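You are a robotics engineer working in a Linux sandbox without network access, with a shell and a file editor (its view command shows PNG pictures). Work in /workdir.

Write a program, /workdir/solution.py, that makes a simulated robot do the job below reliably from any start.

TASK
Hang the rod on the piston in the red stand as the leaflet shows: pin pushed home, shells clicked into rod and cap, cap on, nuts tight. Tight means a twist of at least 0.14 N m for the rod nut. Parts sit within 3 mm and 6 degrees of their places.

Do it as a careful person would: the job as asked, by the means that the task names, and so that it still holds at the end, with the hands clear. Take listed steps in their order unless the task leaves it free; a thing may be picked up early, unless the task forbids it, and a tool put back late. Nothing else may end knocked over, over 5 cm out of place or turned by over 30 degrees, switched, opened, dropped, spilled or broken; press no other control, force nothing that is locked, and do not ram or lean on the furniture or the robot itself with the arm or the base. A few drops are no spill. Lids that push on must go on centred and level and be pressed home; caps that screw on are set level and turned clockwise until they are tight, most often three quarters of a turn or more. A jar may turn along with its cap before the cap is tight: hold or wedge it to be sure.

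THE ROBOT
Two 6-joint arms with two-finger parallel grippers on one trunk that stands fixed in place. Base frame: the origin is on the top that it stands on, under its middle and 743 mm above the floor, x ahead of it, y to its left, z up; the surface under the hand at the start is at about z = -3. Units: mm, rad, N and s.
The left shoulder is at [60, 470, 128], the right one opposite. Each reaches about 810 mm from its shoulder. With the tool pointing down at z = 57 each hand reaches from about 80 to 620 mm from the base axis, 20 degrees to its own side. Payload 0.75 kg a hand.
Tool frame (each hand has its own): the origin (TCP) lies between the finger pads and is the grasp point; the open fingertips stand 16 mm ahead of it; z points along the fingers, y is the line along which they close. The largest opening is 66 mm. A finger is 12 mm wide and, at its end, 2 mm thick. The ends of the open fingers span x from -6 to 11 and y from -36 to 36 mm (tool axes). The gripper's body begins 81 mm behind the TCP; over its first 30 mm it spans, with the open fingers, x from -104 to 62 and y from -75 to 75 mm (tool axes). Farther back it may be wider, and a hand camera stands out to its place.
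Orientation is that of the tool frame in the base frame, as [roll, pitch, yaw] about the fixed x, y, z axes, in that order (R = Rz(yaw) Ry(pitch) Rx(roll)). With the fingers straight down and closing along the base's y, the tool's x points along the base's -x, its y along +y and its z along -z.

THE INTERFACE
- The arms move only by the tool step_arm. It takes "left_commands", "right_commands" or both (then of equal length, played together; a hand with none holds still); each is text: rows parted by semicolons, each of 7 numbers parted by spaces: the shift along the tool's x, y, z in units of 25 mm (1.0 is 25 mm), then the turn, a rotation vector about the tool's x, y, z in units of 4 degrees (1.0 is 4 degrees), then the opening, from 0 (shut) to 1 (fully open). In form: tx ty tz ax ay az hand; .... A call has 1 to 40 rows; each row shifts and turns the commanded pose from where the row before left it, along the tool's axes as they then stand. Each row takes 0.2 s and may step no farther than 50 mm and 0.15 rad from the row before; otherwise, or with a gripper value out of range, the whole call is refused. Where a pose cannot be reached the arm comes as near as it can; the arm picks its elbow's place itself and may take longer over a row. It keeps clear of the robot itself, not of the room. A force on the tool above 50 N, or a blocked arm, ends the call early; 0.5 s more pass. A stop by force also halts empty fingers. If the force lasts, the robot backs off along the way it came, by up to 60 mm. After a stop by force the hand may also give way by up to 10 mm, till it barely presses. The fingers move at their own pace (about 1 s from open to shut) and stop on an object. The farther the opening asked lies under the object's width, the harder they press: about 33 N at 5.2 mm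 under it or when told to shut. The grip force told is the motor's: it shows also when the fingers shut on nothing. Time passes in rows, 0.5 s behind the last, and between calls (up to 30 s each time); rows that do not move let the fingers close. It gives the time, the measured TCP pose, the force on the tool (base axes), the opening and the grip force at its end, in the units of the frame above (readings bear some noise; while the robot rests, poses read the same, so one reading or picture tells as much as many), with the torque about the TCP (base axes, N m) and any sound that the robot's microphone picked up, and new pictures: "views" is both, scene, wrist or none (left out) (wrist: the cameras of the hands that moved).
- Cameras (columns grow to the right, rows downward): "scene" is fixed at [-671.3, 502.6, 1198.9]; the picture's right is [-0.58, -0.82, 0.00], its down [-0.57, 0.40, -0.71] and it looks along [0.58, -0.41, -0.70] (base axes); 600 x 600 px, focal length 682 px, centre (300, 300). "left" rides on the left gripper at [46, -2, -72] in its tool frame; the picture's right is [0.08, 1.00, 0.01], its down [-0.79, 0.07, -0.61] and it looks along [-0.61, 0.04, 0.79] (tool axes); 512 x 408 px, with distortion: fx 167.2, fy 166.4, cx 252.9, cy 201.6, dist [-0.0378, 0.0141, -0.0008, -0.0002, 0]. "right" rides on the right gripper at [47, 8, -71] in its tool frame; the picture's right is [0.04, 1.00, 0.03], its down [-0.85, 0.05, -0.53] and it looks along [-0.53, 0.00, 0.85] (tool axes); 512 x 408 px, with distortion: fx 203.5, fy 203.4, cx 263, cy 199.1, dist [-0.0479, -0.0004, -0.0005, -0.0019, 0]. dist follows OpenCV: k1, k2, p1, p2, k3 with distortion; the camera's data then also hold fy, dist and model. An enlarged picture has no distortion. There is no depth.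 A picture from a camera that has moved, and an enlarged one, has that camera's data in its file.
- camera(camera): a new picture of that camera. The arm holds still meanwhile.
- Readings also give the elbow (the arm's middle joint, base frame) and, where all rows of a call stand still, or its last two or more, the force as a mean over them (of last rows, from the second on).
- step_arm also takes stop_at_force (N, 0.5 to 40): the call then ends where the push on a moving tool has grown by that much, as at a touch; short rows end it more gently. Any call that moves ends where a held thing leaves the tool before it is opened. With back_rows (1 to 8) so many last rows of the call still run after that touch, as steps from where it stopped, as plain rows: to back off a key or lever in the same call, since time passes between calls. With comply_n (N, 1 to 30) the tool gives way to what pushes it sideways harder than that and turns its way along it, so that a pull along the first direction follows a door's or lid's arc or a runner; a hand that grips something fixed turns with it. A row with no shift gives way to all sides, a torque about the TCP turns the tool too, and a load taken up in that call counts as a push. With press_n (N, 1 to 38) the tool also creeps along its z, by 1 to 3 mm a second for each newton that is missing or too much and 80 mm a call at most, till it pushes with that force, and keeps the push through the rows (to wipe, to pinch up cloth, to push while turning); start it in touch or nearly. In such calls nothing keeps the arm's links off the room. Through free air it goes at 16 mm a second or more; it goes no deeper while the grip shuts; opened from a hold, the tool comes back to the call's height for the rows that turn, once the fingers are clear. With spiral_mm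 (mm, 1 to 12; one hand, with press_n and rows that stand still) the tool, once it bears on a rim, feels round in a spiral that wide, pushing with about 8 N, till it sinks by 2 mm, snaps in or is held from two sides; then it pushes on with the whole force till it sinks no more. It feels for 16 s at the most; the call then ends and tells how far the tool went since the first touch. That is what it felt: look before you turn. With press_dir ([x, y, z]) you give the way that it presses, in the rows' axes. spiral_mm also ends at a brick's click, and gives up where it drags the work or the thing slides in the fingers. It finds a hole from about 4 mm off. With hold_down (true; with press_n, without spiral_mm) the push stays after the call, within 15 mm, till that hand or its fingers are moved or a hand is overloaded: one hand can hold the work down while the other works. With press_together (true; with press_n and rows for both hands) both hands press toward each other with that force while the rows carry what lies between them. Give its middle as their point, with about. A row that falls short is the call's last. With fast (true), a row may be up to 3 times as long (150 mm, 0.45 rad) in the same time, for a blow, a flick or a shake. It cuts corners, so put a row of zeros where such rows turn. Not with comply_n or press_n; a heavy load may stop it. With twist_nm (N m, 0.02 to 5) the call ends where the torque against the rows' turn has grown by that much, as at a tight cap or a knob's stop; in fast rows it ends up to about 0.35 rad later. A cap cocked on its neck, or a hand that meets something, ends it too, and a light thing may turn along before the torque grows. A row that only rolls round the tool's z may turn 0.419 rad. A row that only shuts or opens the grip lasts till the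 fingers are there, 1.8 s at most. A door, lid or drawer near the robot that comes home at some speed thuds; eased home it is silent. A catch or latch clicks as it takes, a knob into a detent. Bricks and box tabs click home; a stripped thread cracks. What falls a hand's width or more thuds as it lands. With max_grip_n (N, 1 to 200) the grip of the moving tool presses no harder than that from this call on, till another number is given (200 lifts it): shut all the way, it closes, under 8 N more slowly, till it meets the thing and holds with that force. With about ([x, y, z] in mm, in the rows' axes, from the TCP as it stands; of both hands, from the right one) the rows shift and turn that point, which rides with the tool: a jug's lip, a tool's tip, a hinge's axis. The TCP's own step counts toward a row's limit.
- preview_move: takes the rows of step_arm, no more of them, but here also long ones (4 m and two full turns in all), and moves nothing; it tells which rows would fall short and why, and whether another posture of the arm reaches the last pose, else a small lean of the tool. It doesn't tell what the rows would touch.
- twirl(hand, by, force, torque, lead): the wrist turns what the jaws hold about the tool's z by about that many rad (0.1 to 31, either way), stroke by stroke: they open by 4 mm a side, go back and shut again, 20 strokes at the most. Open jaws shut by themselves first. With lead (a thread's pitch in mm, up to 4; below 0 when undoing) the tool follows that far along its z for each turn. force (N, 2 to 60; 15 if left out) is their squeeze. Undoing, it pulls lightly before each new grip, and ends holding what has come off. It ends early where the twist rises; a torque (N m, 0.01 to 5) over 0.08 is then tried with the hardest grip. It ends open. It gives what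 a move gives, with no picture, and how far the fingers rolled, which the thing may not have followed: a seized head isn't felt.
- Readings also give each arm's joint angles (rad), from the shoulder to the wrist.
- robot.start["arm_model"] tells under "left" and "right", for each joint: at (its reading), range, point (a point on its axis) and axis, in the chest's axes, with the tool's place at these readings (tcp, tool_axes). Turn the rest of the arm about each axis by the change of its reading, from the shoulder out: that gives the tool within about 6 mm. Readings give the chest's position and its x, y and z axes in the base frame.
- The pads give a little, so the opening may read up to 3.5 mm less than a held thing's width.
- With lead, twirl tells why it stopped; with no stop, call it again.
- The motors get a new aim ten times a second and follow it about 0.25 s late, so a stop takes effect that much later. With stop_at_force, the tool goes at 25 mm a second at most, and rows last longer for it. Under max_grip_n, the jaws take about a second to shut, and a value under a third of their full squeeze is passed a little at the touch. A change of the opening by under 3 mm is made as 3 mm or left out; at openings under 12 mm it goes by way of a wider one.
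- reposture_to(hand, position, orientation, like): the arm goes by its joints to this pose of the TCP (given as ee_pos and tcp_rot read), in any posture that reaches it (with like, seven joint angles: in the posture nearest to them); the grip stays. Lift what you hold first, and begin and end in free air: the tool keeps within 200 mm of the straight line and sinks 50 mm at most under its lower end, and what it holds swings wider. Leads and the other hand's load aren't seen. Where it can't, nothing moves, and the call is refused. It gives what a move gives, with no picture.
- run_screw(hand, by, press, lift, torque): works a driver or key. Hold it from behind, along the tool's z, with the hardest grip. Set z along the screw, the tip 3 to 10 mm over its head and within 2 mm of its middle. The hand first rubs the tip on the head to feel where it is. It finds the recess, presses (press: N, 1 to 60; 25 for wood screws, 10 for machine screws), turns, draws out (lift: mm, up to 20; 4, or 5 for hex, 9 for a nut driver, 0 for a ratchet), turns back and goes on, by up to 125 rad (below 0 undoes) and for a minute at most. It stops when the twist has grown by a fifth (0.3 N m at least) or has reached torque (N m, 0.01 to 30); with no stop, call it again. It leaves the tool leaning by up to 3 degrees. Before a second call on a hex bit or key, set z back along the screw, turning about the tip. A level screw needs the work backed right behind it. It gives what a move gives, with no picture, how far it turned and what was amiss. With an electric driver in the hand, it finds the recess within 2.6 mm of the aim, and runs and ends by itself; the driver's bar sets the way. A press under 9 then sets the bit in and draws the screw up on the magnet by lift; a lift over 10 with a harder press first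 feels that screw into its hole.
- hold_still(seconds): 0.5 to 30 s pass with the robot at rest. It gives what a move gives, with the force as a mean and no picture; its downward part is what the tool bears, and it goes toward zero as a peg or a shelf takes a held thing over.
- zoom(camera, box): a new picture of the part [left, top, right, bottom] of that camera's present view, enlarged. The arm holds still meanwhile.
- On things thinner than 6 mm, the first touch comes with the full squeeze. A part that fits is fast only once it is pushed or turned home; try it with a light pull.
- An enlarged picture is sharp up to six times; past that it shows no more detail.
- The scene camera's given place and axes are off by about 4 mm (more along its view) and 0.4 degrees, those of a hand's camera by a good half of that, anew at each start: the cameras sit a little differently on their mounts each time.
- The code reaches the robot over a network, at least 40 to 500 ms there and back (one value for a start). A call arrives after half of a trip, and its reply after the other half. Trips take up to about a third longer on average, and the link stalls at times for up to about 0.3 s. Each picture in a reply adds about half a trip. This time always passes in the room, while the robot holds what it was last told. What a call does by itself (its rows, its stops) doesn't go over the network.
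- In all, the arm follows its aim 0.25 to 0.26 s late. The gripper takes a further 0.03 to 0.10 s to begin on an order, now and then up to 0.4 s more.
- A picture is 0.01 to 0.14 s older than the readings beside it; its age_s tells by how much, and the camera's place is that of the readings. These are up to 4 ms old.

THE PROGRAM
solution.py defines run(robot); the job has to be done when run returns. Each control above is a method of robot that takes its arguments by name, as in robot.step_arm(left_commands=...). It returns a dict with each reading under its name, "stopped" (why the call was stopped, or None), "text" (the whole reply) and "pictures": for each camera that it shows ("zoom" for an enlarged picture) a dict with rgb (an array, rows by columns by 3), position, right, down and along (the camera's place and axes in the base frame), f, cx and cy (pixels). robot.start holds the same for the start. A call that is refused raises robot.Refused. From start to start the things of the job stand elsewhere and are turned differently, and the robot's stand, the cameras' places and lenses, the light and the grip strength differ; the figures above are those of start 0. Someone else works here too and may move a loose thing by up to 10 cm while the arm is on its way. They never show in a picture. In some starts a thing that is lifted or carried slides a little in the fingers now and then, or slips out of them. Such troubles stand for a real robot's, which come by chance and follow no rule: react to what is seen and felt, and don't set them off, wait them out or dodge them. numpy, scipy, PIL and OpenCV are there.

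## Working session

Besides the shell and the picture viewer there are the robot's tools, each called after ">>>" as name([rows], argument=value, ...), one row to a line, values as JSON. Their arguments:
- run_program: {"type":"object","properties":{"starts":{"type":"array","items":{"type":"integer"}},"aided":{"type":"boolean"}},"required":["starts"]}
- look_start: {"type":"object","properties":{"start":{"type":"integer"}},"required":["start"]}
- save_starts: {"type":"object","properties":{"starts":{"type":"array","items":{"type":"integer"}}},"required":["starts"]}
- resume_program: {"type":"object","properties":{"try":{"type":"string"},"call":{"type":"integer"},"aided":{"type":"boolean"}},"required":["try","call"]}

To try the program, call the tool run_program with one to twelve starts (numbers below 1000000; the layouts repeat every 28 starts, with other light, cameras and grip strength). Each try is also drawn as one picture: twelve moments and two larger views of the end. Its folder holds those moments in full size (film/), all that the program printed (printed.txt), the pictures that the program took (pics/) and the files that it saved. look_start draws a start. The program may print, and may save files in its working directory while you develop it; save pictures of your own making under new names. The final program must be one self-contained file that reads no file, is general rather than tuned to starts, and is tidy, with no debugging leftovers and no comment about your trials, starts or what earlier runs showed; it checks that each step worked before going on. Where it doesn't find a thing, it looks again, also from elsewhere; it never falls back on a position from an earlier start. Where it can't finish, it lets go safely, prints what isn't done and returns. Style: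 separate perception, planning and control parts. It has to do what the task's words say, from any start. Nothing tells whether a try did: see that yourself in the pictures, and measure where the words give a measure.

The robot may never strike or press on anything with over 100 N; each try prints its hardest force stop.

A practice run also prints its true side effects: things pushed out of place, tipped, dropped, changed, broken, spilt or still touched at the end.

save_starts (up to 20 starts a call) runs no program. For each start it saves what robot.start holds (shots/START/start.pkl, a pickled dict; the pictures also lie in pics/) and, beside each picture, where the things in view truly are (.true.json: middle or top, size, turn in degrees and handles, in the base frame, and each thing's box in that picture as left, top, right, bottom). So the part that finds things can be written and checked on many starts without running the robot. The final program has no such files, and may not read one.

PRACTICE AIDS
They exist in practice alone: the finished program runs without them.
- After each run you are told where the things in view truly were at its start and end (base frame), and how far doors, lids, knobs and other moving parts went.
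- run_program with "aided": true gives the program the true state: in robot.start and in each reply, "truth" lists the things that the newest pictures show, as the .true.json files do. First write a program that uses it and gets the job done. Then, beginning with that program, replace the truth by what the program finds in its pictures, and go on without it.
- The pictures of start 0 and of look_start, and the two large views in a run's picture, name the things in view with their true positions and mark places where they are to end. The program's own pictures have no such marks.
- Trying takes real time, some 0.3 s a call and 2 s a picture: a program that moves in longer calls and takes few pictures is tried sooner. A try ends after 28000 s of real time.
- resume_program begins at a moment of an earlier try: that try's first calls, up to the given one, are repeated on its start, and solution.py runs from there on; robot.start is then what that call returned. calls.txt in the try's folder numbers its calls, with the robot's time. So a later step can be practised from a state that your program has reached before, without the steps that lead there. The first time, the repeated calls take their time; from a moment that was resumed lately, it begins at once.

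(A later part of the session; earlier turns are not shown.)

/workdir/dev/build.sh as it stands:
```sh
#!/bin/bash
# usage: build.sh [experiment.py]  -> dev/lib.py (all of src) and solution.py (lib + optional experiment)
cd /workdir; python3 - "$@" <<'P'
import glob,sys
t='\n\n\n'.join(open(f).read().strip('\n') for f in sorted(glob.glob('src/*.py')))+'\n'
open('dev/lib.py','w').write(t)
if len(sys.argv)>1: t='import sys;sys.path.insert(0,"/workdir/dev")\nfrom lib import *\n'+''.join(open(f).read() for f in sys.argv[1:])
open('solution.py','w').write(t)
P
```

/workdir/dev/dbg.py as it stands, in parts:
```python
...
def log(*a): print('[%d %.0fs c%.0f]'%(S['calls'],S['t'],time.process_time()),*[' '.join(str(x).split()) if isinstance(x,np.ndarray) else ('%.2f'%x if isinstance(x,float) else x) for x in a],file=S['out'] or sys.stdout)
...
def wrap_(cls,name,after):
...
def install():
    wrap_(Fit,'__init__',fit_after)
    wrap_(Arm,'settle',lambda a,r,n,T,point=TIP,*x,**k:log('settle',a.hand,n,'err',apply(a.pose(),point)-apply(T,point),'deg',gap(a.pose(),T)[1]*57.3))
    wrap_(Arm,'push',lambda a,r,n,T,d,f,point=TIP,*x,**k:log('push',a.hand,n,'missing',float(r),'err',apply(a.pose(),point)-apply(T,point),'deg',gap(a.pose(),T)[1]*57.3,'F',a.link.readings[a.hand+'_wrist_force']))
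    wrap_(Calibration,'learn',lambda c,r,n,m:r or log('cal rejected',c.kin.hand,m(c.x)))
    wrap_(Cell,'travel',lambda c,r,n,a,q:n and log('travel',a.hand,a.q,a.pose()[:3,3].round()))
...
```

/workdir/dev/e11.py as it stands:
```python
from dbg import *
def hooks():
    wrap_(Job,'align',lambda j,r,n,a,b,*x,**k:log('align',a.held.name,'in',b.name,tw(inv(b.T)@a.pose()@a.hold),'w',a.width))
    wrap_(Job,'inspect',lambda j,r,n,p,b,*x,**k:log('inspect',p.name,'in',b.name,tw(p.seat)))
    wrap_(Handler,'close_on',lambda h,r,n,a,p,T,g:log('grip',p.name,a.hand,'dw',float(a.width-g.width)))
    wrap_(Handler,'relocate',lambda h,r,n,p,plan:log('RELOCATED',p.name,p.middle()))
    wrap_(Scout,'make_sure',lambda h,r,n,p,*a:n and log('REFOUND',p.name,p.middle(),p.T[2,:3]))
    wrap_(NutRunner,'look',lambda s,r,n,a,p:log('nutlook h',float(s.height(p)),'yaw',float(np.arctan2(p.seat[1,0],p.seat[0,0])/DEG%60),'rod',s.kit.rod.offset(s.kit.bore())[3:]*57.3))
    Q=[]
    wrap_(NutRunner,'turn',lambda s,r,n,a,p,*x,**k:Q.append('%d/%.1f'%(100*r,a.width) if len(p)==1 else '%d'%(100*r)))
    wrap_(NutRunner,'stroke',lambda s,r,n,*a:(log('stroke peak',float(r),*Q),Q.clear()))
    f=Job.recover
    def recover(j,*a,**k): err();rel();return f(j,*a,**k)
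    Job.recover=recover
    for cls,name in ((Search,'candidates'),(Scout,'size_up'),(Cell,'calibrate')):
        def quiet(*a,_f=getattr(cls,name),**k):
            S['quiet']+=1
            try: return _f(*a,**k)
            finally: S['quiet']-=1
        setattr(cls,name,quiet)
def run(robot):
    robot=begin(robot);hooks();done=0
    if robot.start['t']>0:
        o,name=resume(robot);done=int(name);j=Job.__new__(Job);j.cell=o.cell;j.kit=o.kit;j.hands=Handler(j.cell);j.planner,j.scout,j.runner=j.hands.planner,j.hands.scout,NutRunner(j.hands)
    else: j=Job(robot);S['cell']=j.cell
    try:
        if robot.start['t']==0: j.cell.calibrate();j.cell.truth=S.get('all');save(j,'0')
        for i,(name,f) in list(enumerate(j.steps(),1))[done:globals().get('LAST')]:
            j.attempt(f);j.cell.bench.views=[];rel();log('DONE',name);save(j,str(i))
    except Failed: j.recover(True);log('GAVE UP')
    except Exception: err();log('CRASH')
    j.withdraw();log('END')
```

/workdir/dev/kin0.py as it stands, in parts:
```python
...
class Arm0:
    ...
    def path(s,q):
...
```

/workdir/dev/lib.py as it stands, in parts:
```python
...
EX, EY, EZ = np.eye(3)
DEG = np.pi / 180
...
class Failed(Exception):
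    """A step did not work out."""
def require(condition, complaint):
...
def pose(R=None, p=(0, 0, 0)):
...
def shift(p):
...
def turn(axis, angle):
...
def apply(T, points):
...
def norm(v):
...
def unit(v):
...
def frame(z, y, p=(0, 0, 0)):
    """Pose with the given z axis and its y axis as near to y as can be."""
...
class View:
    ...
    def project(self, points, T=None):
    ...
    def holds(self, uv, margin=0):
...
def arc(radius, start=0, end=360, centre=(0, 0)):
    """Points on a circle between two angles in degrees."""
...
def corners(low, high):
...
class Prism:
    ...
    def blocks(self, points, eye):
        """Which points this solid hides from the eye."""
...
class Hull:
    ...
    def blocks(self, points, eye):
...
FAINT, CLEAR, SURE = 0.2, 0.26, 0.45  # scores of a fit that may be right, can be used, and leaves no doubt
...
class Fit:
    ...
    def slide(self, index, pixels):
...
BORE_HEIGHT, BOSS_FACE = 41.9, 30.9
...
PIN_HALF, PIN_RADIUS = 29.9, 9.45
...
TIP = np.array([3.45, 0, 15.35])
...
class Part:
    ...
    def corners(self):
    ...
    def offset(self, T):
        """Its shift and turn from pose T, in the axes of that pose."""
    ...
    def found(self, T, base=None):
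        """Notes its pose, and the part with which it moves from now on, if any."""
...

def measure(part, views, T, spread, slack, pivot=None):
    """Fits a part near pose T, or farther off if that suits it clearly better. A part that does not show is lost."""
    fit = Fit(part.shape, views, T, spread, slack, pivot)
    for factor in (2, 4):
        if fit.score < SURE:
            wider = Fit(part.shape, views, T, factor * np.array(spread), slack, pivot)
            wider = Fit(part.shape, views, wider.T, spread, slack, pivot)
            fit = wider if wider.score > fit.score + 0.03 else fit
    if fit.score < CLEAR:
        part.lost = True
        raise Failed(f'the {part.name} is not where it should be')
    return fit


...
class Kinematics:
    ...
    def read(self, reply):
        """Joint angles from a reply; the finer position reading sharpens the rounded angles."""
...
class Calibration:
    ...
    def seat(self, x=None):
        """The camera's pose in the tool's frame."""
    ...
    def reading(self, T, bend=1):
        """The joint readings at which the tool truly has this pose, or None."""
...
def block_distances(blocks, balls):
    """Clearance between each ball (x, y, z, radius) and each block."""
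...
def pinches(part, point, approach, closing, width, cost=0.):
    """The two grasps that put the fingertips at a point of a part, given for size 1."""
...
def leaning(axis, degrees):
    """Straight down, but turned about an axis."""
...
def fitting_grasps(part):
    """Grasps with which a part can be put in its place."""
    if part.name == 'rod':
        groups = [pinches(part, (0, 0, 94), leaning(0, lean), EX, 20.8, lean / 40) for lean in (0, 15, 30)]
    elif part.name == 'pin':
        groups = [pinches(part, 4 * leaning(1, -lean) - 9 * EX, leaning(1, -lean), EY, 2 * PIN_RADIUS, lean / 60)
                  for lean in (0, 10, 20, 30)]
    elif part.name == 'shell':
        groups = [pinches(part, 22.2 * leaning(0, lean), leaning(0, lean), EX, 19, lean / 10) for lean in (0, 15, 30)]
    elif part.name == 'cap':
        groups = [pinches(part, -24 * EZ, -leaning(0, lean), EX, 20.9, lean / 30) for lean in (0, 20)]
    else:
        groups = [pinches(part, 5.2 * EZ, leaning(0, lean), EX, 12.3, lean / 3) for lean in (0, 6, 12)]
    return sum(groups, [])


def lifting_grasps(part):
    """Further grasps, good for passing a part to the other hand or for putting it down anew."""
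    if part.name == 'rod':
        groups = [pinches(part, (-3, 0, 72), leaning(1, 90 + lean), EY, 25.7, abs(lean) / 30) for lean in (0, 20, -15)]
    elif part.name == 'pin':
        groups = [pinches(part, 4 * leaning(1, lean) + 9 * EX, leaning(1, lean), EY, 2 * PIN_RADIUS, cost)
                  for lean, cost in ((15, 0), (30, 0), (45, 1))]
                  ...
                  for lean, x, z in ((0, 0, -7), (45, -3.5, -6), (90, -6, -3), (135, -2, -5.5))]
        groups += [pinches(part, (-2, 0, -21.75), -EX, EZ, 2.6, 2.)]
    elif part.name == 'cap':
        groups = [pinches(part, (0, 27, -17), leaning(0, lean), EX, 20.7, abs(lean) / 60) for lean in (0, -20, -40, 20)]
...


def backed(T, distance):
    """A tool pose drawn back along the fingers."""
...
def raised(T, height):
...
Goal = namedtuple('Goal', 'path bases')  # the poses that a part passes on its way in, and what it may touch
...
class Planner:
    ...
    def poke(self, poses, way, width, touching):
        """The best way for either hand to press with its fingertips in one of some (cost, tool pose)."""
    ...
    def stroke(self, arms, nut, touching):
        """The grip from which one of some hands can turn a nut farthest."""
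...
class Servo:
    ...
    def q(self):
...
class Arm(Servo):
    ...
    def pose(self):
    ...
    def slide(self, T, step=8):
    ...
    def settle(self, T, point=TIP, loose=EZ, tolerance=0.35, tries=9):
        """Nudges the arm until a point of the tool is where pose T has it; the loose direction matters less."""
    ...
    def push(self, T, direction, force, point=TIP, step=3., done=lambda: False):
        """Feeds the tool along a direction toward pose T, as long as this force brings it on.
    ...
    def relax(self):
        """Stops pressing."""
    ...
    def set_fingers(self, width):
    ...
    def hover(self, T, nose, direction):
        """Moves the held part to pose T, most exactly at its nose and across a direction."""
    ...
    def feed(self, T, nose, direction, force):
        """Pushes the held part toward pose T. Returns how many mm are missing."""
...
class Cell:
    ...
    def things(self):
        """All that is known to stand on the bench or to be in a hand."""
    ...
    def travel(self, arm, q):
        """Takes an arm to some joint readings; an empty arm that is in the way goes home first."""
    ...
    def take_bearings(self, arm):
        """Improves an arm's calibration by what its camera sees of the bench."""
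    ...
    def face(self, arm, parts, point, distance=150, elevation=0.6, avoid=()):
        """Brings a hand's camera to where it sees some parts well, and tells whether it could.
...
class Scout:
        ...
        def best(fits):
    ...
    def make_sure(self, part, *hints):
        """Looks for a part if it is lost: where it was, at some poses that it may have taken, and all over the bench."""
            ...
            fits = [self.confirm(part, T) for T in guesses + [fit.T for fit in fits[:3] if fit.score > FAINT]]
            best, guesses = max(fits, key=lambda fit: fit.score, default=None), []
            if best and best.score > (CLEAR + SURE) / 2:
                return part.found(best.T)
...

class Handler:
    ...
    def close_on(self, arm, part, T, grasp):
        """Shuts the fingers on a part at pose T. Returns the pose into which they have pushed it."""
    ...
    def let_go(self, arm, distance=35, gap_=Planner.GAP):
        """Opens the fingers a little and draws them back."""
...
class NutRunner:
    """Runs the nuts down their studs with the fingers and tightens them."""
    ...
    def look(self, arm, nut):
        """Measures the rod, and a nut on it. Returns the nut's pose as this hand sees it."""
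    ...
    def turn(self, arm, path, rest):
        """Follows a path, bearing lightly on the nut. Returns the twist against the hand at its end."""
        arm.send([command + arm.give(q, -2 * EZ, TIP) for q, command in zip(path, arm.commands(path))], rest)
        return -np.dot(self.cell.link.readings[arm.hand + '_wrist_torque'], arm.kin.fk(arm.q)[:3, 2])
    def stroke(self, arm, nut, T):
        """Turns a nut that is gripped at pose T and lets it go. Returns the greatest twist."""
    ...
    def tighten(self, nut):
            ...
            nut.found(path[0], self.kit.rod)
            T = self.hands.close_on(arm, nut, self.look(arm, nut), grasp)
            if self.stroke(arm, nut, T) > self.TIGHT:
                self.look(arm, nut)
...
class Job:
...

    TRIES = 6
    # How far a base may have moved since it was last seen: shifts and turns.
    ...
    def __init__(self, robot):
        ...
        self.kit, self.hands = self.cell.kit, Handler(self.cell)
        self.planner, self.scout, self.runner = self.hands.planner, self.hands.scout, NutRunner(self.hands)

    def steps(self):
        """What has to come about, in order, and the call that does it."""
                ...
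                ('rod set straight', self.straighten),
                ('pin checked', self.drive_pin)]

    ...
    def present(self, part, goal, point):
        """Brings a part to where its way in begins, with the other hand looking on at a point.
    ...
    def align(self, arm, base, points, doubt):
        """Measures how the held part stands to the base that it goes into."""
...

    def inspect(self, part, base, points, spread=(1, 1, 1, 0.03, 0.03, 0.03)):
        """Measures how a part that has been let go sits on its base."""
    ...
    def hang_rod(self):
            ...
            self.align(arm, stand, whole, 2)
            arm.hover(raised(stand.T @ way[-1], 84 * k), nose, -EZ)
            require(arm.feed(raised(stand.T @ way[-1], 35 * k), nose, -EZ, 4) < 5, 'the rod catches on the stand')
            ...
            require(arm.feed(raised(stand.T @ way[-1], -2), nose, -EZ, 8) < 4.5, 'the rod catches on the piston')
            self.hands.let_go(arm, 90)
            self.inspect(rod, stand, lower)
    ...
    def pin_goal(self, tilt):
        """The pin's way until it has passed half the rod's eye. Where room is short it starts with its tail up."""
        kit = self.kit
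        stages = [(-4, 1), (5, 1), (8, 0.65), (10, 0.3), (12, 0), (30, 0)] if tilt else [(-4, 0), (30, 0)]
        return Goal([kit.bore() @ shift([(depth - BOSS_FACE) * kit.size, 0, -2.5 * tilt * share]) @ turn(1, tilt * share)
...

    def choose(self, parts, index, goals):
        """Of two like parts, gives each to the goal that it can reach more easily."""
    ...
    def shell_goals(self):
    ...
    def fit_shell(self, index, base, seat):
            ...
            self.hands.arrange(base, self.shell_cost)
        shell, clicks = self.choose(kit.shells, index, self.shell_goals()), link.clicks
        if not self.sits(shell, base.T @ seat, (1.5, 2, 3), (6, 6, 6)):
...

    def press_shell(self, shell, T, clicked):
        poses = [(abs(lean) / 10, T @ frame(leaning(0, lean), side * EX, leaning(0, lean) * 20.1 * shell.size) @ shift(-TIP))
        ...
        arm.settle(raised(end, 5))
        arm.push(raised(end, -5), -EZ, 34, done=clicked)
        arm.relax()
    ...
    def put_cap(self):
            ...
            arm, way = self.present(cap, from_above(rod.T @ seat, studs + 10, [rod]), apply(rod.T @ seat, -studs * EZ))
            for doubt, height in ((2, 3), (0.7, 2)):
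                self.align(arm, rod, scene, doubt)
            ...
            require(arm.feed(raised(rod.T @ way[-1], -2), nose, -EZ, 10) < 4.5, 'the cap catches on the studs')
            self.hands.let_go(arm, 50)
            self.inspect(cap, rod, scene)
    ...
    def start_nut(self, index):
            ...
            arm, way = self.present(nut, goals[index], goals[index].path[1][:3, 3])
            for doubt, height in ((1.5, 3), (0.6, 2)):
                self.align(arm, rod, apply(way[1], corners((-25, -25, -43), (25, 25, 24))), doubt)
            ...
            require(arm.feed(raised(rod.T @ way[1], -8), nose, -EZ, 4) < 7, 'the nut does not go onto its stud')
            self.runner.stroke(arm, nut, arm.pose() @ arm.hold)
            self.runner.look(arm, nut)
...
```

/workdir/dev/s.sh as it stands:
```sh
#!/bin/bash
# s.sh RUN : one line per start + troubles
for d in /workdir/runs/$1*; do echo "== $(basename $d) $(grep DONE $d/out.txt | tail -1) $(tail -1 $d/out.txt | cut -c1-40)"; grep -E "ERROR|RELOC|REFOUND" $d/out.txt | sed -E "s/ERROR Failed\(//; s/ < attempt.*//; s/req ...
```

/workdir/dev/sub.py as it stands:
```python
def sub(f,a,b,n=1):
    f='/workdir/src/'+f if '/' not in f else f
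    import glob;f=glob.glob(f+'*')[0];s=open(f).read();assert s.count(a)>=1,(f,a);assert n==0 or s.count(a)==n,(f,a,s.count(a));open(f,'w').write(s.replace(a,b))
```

```bash
cd /workdir/dev; cat > /tmp/p.py <<'E'
from sub import sub
def between(f,a,b,new):
    import glob;f=glob.glob('/workdir/src/'+f+'*')[0];s=open(f).read();i=s.index(a);j=s.index(b,i) if b else len(s);open(f,'w').write(s[:i]+new+s[j:])
sub('36','TRIES = 6','TRIES = 9')
sub('36','''NutRunner(self.hands)
''','''NutRunner(self.hands)
        self.clicks = 0  # those heard before the present shell went in
''')
sub('36',"('pin checked', self.drive_pin)]","('pin checked', self.check_pin)]")
sub('36','''    def inspect(self, part''','''    def insert(self, arm, base, points, T, nose, stroke, force, short=5, guided=False):
        """Lines the held part up a stroke away from pose T in its base's frame, and pushes it there.

        If it stays so many mm short, it has caught: it is drawn back and lined up anew.
        """
        for _ in range(4):
            arm.hover(shift(-stroke) @ base.T @ T, nose, unit(stroke))
            self.align(arm, base, points, 0.7)
            arm.hover(shift(-stroke) @ base.T @ T, nose, unit(stroke))
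            if arm.feed(base.T @ T, nose, unit(stroke), force, guided) < short:
                return
            arm.relax()
            arm.slide(arm.trail.pop(), 5)
        raise Failed(f'the {arm.held.name} catches on the {base.name}')

    def inspect(self, part''')
between('36',"            arm.hover(raised(stand.T @ way[-1], 84","            self.hands.let_go(arm, 90)",'''            self.insert(arm, stand, whole, raised(way[-1], 35 * k), nose, -49 * k * EZ, 4)
            self.insert(arm, stand, lower, raised(way[-1], -2.5), nose, -34.5 * k * EZ, 8)
''')
between('36',"        stages = [(-4, 1)","    def choose(",'''        stages = [(-4, 1), (6, 1), (8, 0.65), (10, 0.3), (12, 0), (30, 0)] if tilt else [(-4, 0), (12, 0), (30, 0)]
        return Goal([kit.bore() @ shift([(depth - BOSS_FACE) * kit.size, 0, -2.5 * tilt * share]) @ turn(1, tilt * share)
                     @ shift(-PIN_HALF * kit.size * EX) for depth, share in stages], [kit.stand, kit.rod])

    def pin_is_started(self):
        return self.sits(self.kit.pin, self.kit.bore(), (52 * self.kit.size, 3, 3), 10)

    def pin_shortfall(self):
        """Measures how many mm the pin has yet to go."""
        pin, stand = self.kit.pin, self.kit.stand
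        pin.found(self.kit.bore() @ shift(pin.offset(self.kit.bore())[0] * EX))
        tail = pin.offset(stand.T)[0] - PIN_HALF * pin.size
        self.inspect(pin, stand, corners((tail - 10, -35, 12), (0, 35, 70)), (2.5, 0.3, 0.3, 0.001, 0.01, 0.01))
        return -pin.offset(self.kit.bore())[0]

    def start_pin(self):
        kit = self.kit
        pin, stand, scene = kit.pin, kit.stand, corners((-100, -30, 17), (10, 30, 67))
        self.scout.make_sure(stand)
        goal = self.pin_goal(0)
        tail = np.pad(apply(goal.path[0], pin.outline), ((0, 0), (0, 1)))
        if block_distances(np.array(self.cell.blocks([pin, stand])), tail).min() < 1:
            goal = self.pin_goal(14 * DEG)
        self.scout.make_sure(pin, goal.path[-1], kit.bore())
        if not self.pin_is_started():
            arm, way = self.present(pin, goal, apply(kit.bore(), -40 * EX))
            inward, nose = stand.T[:3, 0], PIN_HALF * kit.size * way[-1][0, :3]
            self.align(arm, stand, scene, 2)
            self.insert(arm, stand, scene, way[1], nose, (way[1][0, 3] - way[0][0, 3] - 2) * inward, self.PIN_FORCE, 3, True)
            for T in way[2:]:
                arm.feed(stand.T @ T, nose, inward, self.PIN_FORCE, guided=True)
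            self.hands.let_go(arm)
            self.pin_shortfall()
        require(self.pin_is_started(), 'the pin is not in the bore')

    def drive_pin(self):
        """Pushes on the rim of the pin's end with the shut fingers' corner, until the circlip stops it."""
        self.start_pin()
        kit, k = self.kit, self.kit.size
        pin, stand, bore = kit.pin, kit.stand, kit.bore()
        inward = bore[:3, 0]
        poses = [(abs(lean - 45) / 20 + abs(roll) / 100, bore @ shift(-PIN_HALF * k * EX) @ turn(0, roll * DEG)
                  @ frame(leaning(1, -lean), side * EY, -7 * k * EZ) @ shift(-TIP + 5 * side * EX))
                 for roll in range(-75, 76, 15) for side in (1, -1) for lean in np.array([22, 30, 40, 50]) + 5 * side]
        plan = self.planner.poke(poses, (pin.offset(bore)[0] - 4) * inward, 0, [pin, stand])
        require(plan, 'no hand can push the pin')
        _, arm, _, (start, end), q = plan[0]
        arm.set_fingers(0)
        self.cell.travel(arm, q)
        self.cell.take_bearings(arm)
        arm.slide(start, 5)
        arm.settle(start, loose=inward)
        arm.push(shift(-1.5 * inward) @ end, inward, self.PIN_FORCE)
        missing = arm.push(shift(2 * inward) @ end, inward, min(arm.effort + 3, self.PIN_FORCE)) - 2
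        pin.found(shift(-max(missing, 0) * inward) @ bore)
        arm.relax()
        arm.slide(backed(start, 15))
        require(self.pin_shortfall() < 1.5, 'the pin does not go home')

    def check_pin(self):
        end = apply(self.kit.bore(), -PIN_HALF * self.kit.size * EX)
        arms = sorted(self.cell.arms, key=lambda arm: norm(arm.pose()[:3, 3] - end))
        any(self.cell.face(arm, [self.kit.pin, self.kit.stand], end) for arm in arms)
        if self.kit.pin.lost or self.pin_shortfall() > 1.5:
            self.drive_pin()

''')
sub('36','''    TRIES = 9
''','''    TRIES = 9
    PIN_FORCE, SHELL_FORCE = 19, 43  # N at the most
''')
between('36',"        shell, clicks = self.choose","    def press_shell",'''        shell = self.choose(kit.shells, index, self.shell_goals())
        if not shell.base:
            self.clicks = link.clicks

        def sits(length, angle):
            return self.sits(shell, base.T @ seat, *((2.5, 8) if self.clicked() else (length, angle)))

        if not sits((1.8, 2, 3), 6):
            arm, way = self.present(shell, self.shell_goals()[index], apply(base.T, seat[:3, 3]))
            self.clicks = link.clicks
            self.align(arm, base, np.vstack([scene, way[0][:3, 3]]), 2)
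            arm.hover(raised(base.T @ way[-1], 20), nose, EZ)
            self.align(arm, base, scene, 0.7)
            self.insert(arm, base, scene, way[-1], nose, -5 * EZ, 4, 3)
            self.hands.let_go(arm, 70)
            self.inspect(shell, base, scene)
        require(sits((1.8, 2, 3), 6), f'the shell lies askew in the {base.name}')
        if not self.clicked():
            self.press_shell(shell, base.T @ seat)
            self.inspect(shell, base, scene, (0.5, 0.5, 0.5, 0.02, 0.005, 0.005))
        require(sits((2.5, 2.5, 0.4), 6), f'the shell has not clicked into the {base.name}')

    def clicked(self):
        return self.cell.link.clicks > self.clicks

''')
sub('36',"def press_shell(self, shell, T, clicked):","def press_shell(self, shell, T):")
sub('36',"arm.push(raised(end, -5), -EZ, 34, done=clicked)","arm.push(raised(end, -4), -EZ, self.SHELL_FORCE, guided=True, done=lambda: self.clicked() or arm.force > self.SHELL_FORCE)")
between('36',"            for doubt, height in ((2, 3), (0.7, 2)):","            self.hands.let_go(arm, 50)",'''            self.align(arm, rod, scene, 2)
            self.insert(arm, rod, scene, raised(way[-1], -2.5), nose, -(studs + 4.5) * EZ, 10)
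''')
between('36',"            for doubt, height in ((1.5, 3)","            self.runner.stroke(",'''            scene = apply(way[1], corners((-25, -25, -43), (25, 25, 24)))
            self.align(arm, rod, scene, 2)
            self.insert(arm, rod, scene, raised(way[1], -5), nose, -7 * EZ, 6, 6)
            self.align(arm, rod, scene, 0.7)
            self.cell.things()
            require(norm(nut.offset(rod.T @ way[1])[:2]) < 1.1, 'the nut does not go onto its stud')
''')
sub('35',"-2 * EZ, TIP)","-4 * EZ, TIP)")
sub('35','''            T = self.hands.close_on(arm, nut, self.look(arm, nut), grasp)
            if self.stroke(arm, nut, T) > self.TIGHT:''','''            T = self.look(arm, nut)
            if arm.cal.reading(T @ grasp.T, np.sign(q[4])) is None:
                T = T @ turn(2, -np.pi / 3)
            if self.stroke(arm, nut, self.hands.close_on(arm, nut, T, grasp)) > self.TIGHT:''')
sub('23',"22.2 * leaning","22.7 * leaning")
sub('23','''        groups += [pinches(part, (-2, 0, -21.75), -EX, EZ, 2.6, 2.)]
''','''        groups += [pinches(part, (-2, 0, -21.75), -EX, EZ, 2.6, 2.), pinches(part, (0, 20.5, -7), -EZ, EX, 19, 0.5),
                   pinches(part, (0, 21.5, -4), -EZ, EY, 2.4, 3.)]
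''')
sub('13','''def measure(part''','''def merit(part, fit):
    """A fit's score. An empty seat has the edges of a shell, so a shell's lining has to show its copper, too."""
    if part.name != 'shell' or fit.T[2, 2] < 0.5:
        return fit.score
    lining = apply(fit.T, part.size * np.array([(x, *point) for x in (-6, 0, 6) for point in arc(20.7, -165, -15)]))
    colours = [view.rgb[row, column].astype(float) for view in fit.views
               for column, row in view.project(lining).round().astype(int) if view.holds(np.array([column, row]))]
    return fit.score if sum(red > 1.5 * blue for red, _, blue in colours) >= 5 else fit.score / 2


def measure(part''')
sub('13',"    if fit.score < CLEAR:","    if merit(part, fit) < CLEAR:")
sub('33',"key=lambda fit: fit.score, default=None)","key=lambda fit: merit(part, fit), default=None)")
sub('33',"if best and best.score >","if best and merit(part, best) >")
s=open('dbg.py').read()
s=s.replace("    wrap_(Calibration,'learn',lambda c,r,n,m:r or log('cal rejected',c.kin.hand,m(c.x)))","    wrap_(Calibration,'learn',lambda c,r,n,m:norm(m(c.x))>7 and log('cal rejected',c.kin.hand,m(c.x)))")
s=s.replace("'missing',float(r),","'missing',float(r),'e',float(a.effort),")
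open('dbg.py','w').write(s)
s=open('e11.py').read()
s=s.replace("def hooks():","def hooks():\n    lib.print=lambda *a:None").replace("j.cell=o.cell;","j.clicks=0;j.cell=o.cell;")
open('e11.py','w').write(s)
E
PYTHONPATH=. python3 /tmp/p.py; cat >> sub.py <<'E'
def between(f,a,b,new):
    import glob;f=glob.glob('/workdir/src/'+f+'*')[0];s=open(f).read();i=s.index(a);j=s.index(b,i) if b else len(s);open(f,'w').write(s[:i]+new+s[j:])
E
grep -n -A6 "^def arc" ../src/11_shapes.py; cd ..; dev/build.sh dev/e11.py; python3 -m pyflakes dev/lib.py
```

```text
1:def arc(radius, start=0, end=360, centre=(0, 0)):
2-    """Points on a circle between two angles in degrees."""
3-    n = int(abs(end - start) / (15 if radius < 15 else 7.5))
4-    angles = np.linspace(start, end, n + 1)[:n if abs(end - start) == 360 else None] * DEG
5-    return list(radius * np.column_stack([np.cos(angles), np.sin(angles)]) + centre)
6-
7-
python3.13: No module named pyflakes
```

>>> run_program(starts=[28,36,29,30,31,4,35,37], aided=true)

```text
start 28: the program ran to its end; ended at 1683 s after 1056 calls; force stops 0; side effects: none; picture: runs/033_start28/film.png
truly, at the start (base frame, mm): studded rod middle [190.0, 132.0, 7.0], turned 131.0 degrees; wrist pin middle [155.0, 298.0, 18.0], turned -90.0 degrees; rod cap middle [-4.0, -275.0, 12.0], turned -58.0 degrees; bearing shell middle [296.0, -198.0, 8.0], turned -27.0 degrees; bearing shell middle [288.0, -338.0, 8.0], turned 75.0 degrees; rod nut middle [154.0, -131.0, 3.0], turned 136.0 degrees; rod nut middle [46.0, -130.0, 3.0], turned 110.0 degrees; leaflet middle [465.0, 301.0, 127.0], turned -75.0 degrees; lead chart middle [766.0, 273.0, 126.0], turned 90.0 degrees
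truly, at the end (base frame, mm): studded rod middle [163.0, -22.0, 107.0], turned -3.0 degrees; wrist pin middle [163.0, -23.0, 37.0], turned -93.0 degrees; rod cap middle [163.0, -22.0, 173.0], turned -4.0 degrees; bearing shell middle [163.0, -22.0, 169.0], turned -4.0 degrees; bearing shell middle [163.0, -22.0, 147.0], turned 177.0 degrees; rod nut middle [161.0, -52.0, 187.0], turned 57.0 degrees; rod nut middle [164.0, 7.0, 187.0], turned -64.0 degrees; leaflet middle [465.0, 301.0, 127.0], turned -75.0 degrees

start 36: the program ran to its end; ended at 2486 s after 1206 calls; force stops 0; side effects: none; picture: runs/033_start36/film.png
truly, at the start (base frame, mm): studded rod middle [190.0, 206.0, 9.0], turned -158.0 degrees; wrist pin middle [183.0, 337.0, 20.0], turned -93.0 degrees; rod cap middle [381.0, -97.0, 14.0], turned 54.0 degrees; bearing shell middle [293.0, -31.0, 9.0], turned 142.0 degrees; bearing shell middle [325.0, -209.0, 9.0], turned -150.0 degrees; rod nut middle [278.0, 62.0, 4.0], turned 160.0 degrees; rod nut middle [350.0, -361.0, 4.0], turned 126.0 degrees; bare piston middle [176.0, 16.0, 37.0], turned 177.0 degrees; leaflet middle [513.0, 197.0, 133.0], turned -85.0 degrees
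truly, at the end (base frame, mm): studded rod middle [176.0, 16.0, 111.0], turned 177.0 degrees; wrist pin middle [176.0, 16.0, 40.0], turned -93.0 degrees; rod cap middle [176.0, 15.0, 179.0], turned -4.0 degrees; bearing shell middle [176.0, 15.0, 152.0], turned 177.0 degrees; bearing shell middle [176.0, 15.0, 175.0], turned -3.0 degrees; rod nut middle [178.0, 45.0, 194.0], turned 135.0 degrees; rod nut middle [174.0, -15.0, 193.0], turned 77.0 degrees; leaflet middle [513.0, 197.0, 133.0], turned -85.0 degrees

start 29: the program ran to its end; ended at 875 s after 576 calls; force stops 0; side effects: none; picture: runs/033_start29/film.png
truly, at the start (base frame, mm): studded rod middle [399.0, -150.0, 6.0], turned -12.0 degrees; wrist pin middle [382.0, -251.0, 18.0], turned 89.0 degrees; rod cap middle [528.0, 372.0, 11.0], turned 177.0 degrees; bearing shell middle [484.0, 235.0, 7.0], turned 135.0 degrees; bearing shell middle [398.0, 317.0, 7.0], turned 178.0 degrees; rod nut middle [529.0, 126.0, 1.0], turned -134.0 degrees; rod nut middle [273.0, 131.0, 1.0], turned 61.0 degrees; bare piston middle [377.0, 69.0, 36.0], turned -1.0 degrees; leaflet middle [176.0, -106.0, 125.0], turned 90.0 degrees
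truly, at the end (base frame, mm): studded rod middle [376.0, 68.0, 114.0], turned -1.0 degrees; wrist pin middle [377.0, 70.0, 39.0], turned -91.0 degrees; rod cap middle [528.0, 372.0, 11.0], turned 178.0 degrees; bearing shell middle [528.0, 373.0, 16.0], turned 177.0 degrees; bearing shell middle [376.0, 67.0, 156.0], turned -1.0 degrees; rod nut middle [529.0, 126.0, 1.0], turned -134.0 degrees; rod nut middle [273.0, 131.0, 1.0], turned 61.0 degrees

start 30: the program ran to its end; ended at 641 s after 353 calls; force stops 0; side effects: none; picture: runs/033_start30/film.png
truly, at the start (base frame, mm): studded rod middle [232.0, 227.0, 9.0], turned 171.0 degrees; wrist pin middle [160.0, 341.0, 20.0], turned -89.0 degrees; rod cap middle [13.0, -347.0, 14.0], turned -55.0 degrees; bearing shell middle [341.0, -205.0, 10.0], turned -123.0 degrees; bearing shell middle [275.0, -347.0, 10.0], turned -71.0 degrees; rod nut middle [284.0, -129.0, 5.0], turned -60.0 degrees; rod nut middle [183.0, -190.0, 5.0], turned -60.0 degrees; leaflet middle [460.0, 301.0, 124.0], turned -81.0 degrees; lead chart middle [772.0, 332.0, 124.0], turned 91.0 degrees
truly, at the end (base frame, mm): studded rod middle [176.0, 23.0, 105.0], turned 2.0 degrees; rod cap middle [13.0, -347.0, 14.0], turned -55.0 degrees; bearing shell middle [341.0, -205.0, 10.0], turned -123.0 degrees; bearing shell middle [177.0, 23.0, 144.0], turned 1.0 degrees; rod nut middle [284.0, -129.0, 5.0], turned -60.0 degrees; rod nut middle [183.0, -190.0, 5.0], turned -60.0 degrees; leaflet middle [460.0, 301.0, 124.0], turned -81.0 degrees

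start 31: the program ran to its end; ended at 2097 s after 1207 calls; force stops 0; side effects: none; picture: runs/033_start31/film.png
truly, at the start (base frame, mm): studded rod middle [194.0, 216.0, 3.0], turned 156.0 degrees; wrist pin middle [200.0, 351.0, 14.0], turned -96.0 degrees; rod cap middle [306.0, 60.0, 8.0], turned -49.0 degrees; bearing shell middle [130.0, -106.0, 3.0], turned -64.0 degrees; bearing shell middle [64.0, -335.0, 3.0], turned -61.0 degrees; rod nut middle [249.0, -233.0, -2.0], turned 5.0 degrees; rod nut middle [199.0, -255.0, -2.0], turned -21.0 degrees; bare piston middle [178.0, 32.0, 31.0], turned 174.0 degrees; leaflet middle [513.0, 347.0, 117.0], turned -90.0 degrees
truly, at the end (base frame, mm): studded rod middle [178.0, 32.0, 107.0], turned -6.0 degrees; wrist pin middle [177.0, 32.0, 34.0], turned -96.0 degrees; rod cap middle [178.0, 32.0, 177.0], turned -6.0 degrees; bearing shell middle [178.0, 32.0, 173.0], turned 174.0 degrees; bearing shell middle [178.0, 31.0, 149.0], turned -6.0 degrees; rod nut middle [181.0, 62.0, 191.0], turned -162.0 degrees; rod nut middle [175.0, 0.0, 191.0], turned -160.0 degrees; leaflet middle [513.0, 347.0, 117.0], turned -90.0 degrees

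start 4: the program ran to its end; ended at 1206 s after 545 calls; force stops 0; side effects: none; picture: runs/033_start4/film.png
truly, at the start (base frame, mm): studded rod middle [174.0, 174.0, 10.0], turned 167.0 degrees; wrist pin middle [183.0, 309.0, 21.0], turned -92.0 degrees; rod cap middle [302.0, 42.0, 15.0], turned -147.0 degrees; bearing shell middle [180.0, -243.0, 11.0], turned 28.0 degrees; bearing shell middle [172.0, -330.0, 11.0], turned -123.0 degrees; rod nut middle [347.0, -216.0, 5.0], turned 68.0 degrees; rod nut middle [244.0, -318.0, 5.0], turned 40.0 degrees; bare piston middle [181.0, -12.0, 38.0], turned 178.0 degrees; leaflet middle [495.0, 219.0, 133.0], turned -91.0 degrees
truly, at the end (base frame, mm): studded rod middle [182.0, -11.0, 112.0], turned -4.0 degrees; wrist pin middle [181.0, -12.0, 41.0], turned -94.0 degrees; rod cap middle [302.0, 42.0, 15.0], turned -147.0 degrees; bearing shell middle [180.0, -243.0, 11.0], turned 28.0 degrees; bearing shell middle [182.0, -8.0, 153.0], turned -4.0 degrees; rod nut middle [347.0, -216.0, 5.0], turned 68.0 degrees; rod nut middle [244.0, -318.0, 5.0], turned 40.0 degrees; leaflet middle [495.0, 219.0, 133.0], turned -91.0 degrees

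start 35: the program ran to its end; ended at 1257 s after 711 calls; force stops 0; side effects: none; picture: runs/033_start35/film.png
truly, at the start (base frame, mm): studded rod middle [72.0, 173.0, 1.0], turned -174.0 degrees; wrist pin middle [175.0, 338.0, 12.0], turned -94.0 degrees; rod cap middle [312.0, -67.0, 6.0], turned 0.0 degrees; bearing shell middle [197.0, 80.0, 14.0], turned 41.0 degrees; bearing shell middle [62.0, -191.0, 0.0], turned -103.0 degrees; rod nut middle [157.0, -122.0, -4.0], turned -64.0 degrees; rod nut middle [266.0, -92.0, -4.0], turned -162.0 degrees; leaflet middle [411.0, 305.0, 114.0], turned -88.0 degrees; bare piston middle [161.0, 18.0, 30.0], turned 176.0 degrees
truly, at the end (base frame, mm): studded rod middle [161.0, 17.0, 106.0], turned -5.0 degrees; wrist pin middle [162.0, 18.0, 32.0], turned 85.0 degrees; rod cap middle [312.0, -67.0, 6.0], turned 0.0 degrees; bearing shell middle [197.0, 80.0, 14.0], turned 41.0 degrees; bearing shell middle [161.0, 16.0, 147.0], turned -4.0 degrees; rod nut middle [157.0, -122.0, -4.0], turned -64.0 degrees; rod nut middle [266.0, -92.0, -4.0], turned -162.0 degrees; leaflet middle [411.0, 305.0, 114.0], turned -88.0 degrees

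start 37: the program ran to its end; ended at 1250 s after 517 calls; force stops 0; side effects: none; picture: runs/033_start37/film.png
truly, at the start (base frame, mm): studded rod middle [119.0, 185.0, 8.0], turned -176.0 degrees; wrist pin middle [148.0, 306.0, 19.0], turned -93.0 degrees; rod cap middle [277.0, 133.0, 12.0], turned -156.0 degrees; bearing shell middle [111.0, 91.0, 8.0], turned -169.0 degrees; bearing shell middle [221.0, -84.0, 6.0], turned -122.0 degrees; rod nut middle [274.0, -172.0, 3.0], turned -53.0 degrees; rod nut middle [40.0, -234.0, 3.0], turned 138.0 degrees; bare piston middle [140.0, -14.0, 37.0], turned 177.0 degrees; leaflet middle [486.0, 165.0, 119.0], turned -86.0 degrees
truly, at the end (base frame, mm): studded rod middle [141.0, -14.0, 115.0], turned 173.0 degrees; wrist pin middle [99.0, -9.0, 40.0], turned 83.0 degrees; rod cap middle [277.0, 133.0, 12.0], turned -156.0 degrees; bearing shell middle [111.0, 91.0, 8.0], turned -169.0 degrees; bearing shell middle [221.0, -84.0, 6.0], turned -122.0 degrees; rod nut middle [274.0, -172.0, 3.0], turned -53.0 degrees; rod nut middle [40.0, -234.0, 3.0], turned 138.0 degrees
```

```bash
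cd /workdir; dev/s.sh 033 9 130
```

```text
== 033_start28 [1052 1666s c171] DONE pin checked [1056 1683s c172] END
== 033_start29 [522 796s c124] DONE shell clicked into the rod [576 875s c132] END
[276 443s] 'the pin does not go home') drive_pin
[302 480s] 'the pin is not where it should be') measure < inspect < pin_shortfall < drive_pin
[328 525s] REFOUND pin [382.69 68.96 38.12] [-0.01 -0. 1. ]
[371 589s] 'the fingers did not close well on the shell') close_on < pick < acquire < fetch < present < fit_shell < <lambda>
[398 623s] REFOUND shell [404.17 316.65 6.24] [-0. -0.01 1. ]
[420 652s] 'the fingers did not close well on the shell') close_on < pick < acquire < fetch < present < fit_shell < <lambda>
[447 687s] REFOUND shell [391.94 319.01 6.84] [-0. -0.05 1. ]
[543 824s] 'the left arm stopped: stopped in row 5 (left hand): the held thing left the tool; the commanded pose is now the measur
[572 856s] REFOUND shell [535.4 372.09 16.24] [0. 0. 1.]
== 033_start30 [287 492s c110] DONE pin pushed home [353 640s c120] END
[320 561s] 'the right arm stopped: stopped in row 1 (right hand): the held thing left the tool; the commanded pose is now the meas
[350 622s] REFOUND shell [178.71 24.96 145.36] [ 0. -0.02 1. ]
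[350 622s] ERROR AttributeError("'NoneType' object has no attribute 'name'") part_blocks < space < poke < press_shell < fit_shell 
== 033_start31 [1203 2082s c180] DONE pin checked [1207 2097s c180] END
[361 597s] RELOCATED shell [363.25 -10.44 4.71]
[454 737s] 'the shell is not where it should be') measure < sight < approach < pick < acquire < fetch < present < fit_shell < <lam
[474 774s] REFOUND shell [ 90.79 -67.43 4.1 ] [ 0. -0.07 1. ]
[727 1164s] 'the nut does not go onto its stud') start_nut < <lambda>
[753 1203s] RELOCATED nut [321.03 -15.54 -0.53]
== 033_start35 [525 814s c136] DONE shell clicked into the rod [711 1257s c253] END
[82 201s] 'the left arm stopped: stopped in row 10 (left hand): the held thing left the tool; the commanded pose is now the measur
[107 247s] REFOUND rod [ 72.72 168.26 0.18] [-1. -0. -0.01]
[349 566s] RELOCATED shell [383.02 26.44 -0.76]
[386 621s] RELOCATED shell [401.51 -33.26 1.43]
[405 641s] 'the right arm stopped: stopped in row 6 (right hand): the held thing left the tool; the commanded pose is now the meas
[433 682s] REFOUND shell [401.74 -32.42 0.46] [ 0. -0.07 1. ]
[531 832s] 'the shell is not where it should be') measure < sight < approach < pick < acquire < relocate < arrange < fetch < prese
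[600 977s] REFOUND shell [-67.2 -2.87 1.67] [-0.16 0.01 -0.99]
[608 1013s] 'the shell is not where it should be') measure < sight < approach < pick < acquire < relocate < arrange < fetch < pres
== 033_start36 [1201 2469s c188] DONE pin checked [1206 2486s c188] END
[312 600s] 'the shell is not where it should be') measure < sight < approach < pick < acquire < fetch < present < fit_shell < <lam
[333 644s] REFOUND shell [350.71 -32.75 9.38] [-0. -0.02 1. ]
[1121 2271s] 'the right arm cannot move straight there') line < slide < close_on < tighten < tighten_nut < <lambda>
[1136 2328s] 'the right arm cannot move straight there') line < slide < close_on < tighten < tighten_nut < <lambda>
== 033_start37 [492 1187s c1087] DONE pin started [517 1250s c1093] END
[229 460s] RELOCATED pin [ 320.75 -101.61 7.24]
[255 548s] 'the right arm stopped: out of reach') check < send < follow < slide < hover < insert < start_pin
[267 610s] 'the right arm stopped: out of reach') check < send < follow < slide < hover < insert < start_pin
[280 677s] 'the right arm stopped: out of reach') check < send < follow < slide < hover < insert < start_pin
[306 756s] 'the robot refused reposture_to: it found no way there; nothing moved') call < traverse < travel < acquire < fetch < pr
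[311 796s] 'the left arm stopped: out of reach') check < send < follow < traverse < travel < acquire < fetch < present < start_pin
[314 829s] 'the left arm stopped: out of reach') check < send < follow < traverse < travel < acquire < fetch < present < start_pin
[336 875s] RELOCATED pin [320.23 6.68 8.01]
[360 952s] 'the pin is not where it should be') measure < align < start_pin
== 033_start4 [260 575s c101] DONE pin pushed home [545 1206s c142] END
[276 617s] 'the right arm stopped: stopped in row 34 (right hand): the held thing left the tool; the commanded pose is now the mea
[303 657s] REFOUND shell [268.26 -2.18 10.52] [-1. -0. -0.]
[342 760s] RELOCATED shell [126.08 230.81 10.51]
[374 828s] RELOCATED shell [212.47 148.65 13.33]
[388 859s] 'the left arm stopped: stopped in row 27 (left hand): the held thing left the tool; the commanded pose is now the measu
[412 912s] REFOUND shell [195.09 -6.64 154.51] [0. 0.27 0.96]
[425 950s] 'the fingers did not close well on the shell') close_on < pick < acquire < fetch < present < fit_shell < <lambda>
[443 985s] 'the fingers did not close well on the shell') close_on < pick < acquire < fetch < present < fit_shell < <lambda>
[463 1028s] 'the fingers did not close well on the shell') close_on < pick < acquire < fetch < present < fit_shell < <lambda>
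```

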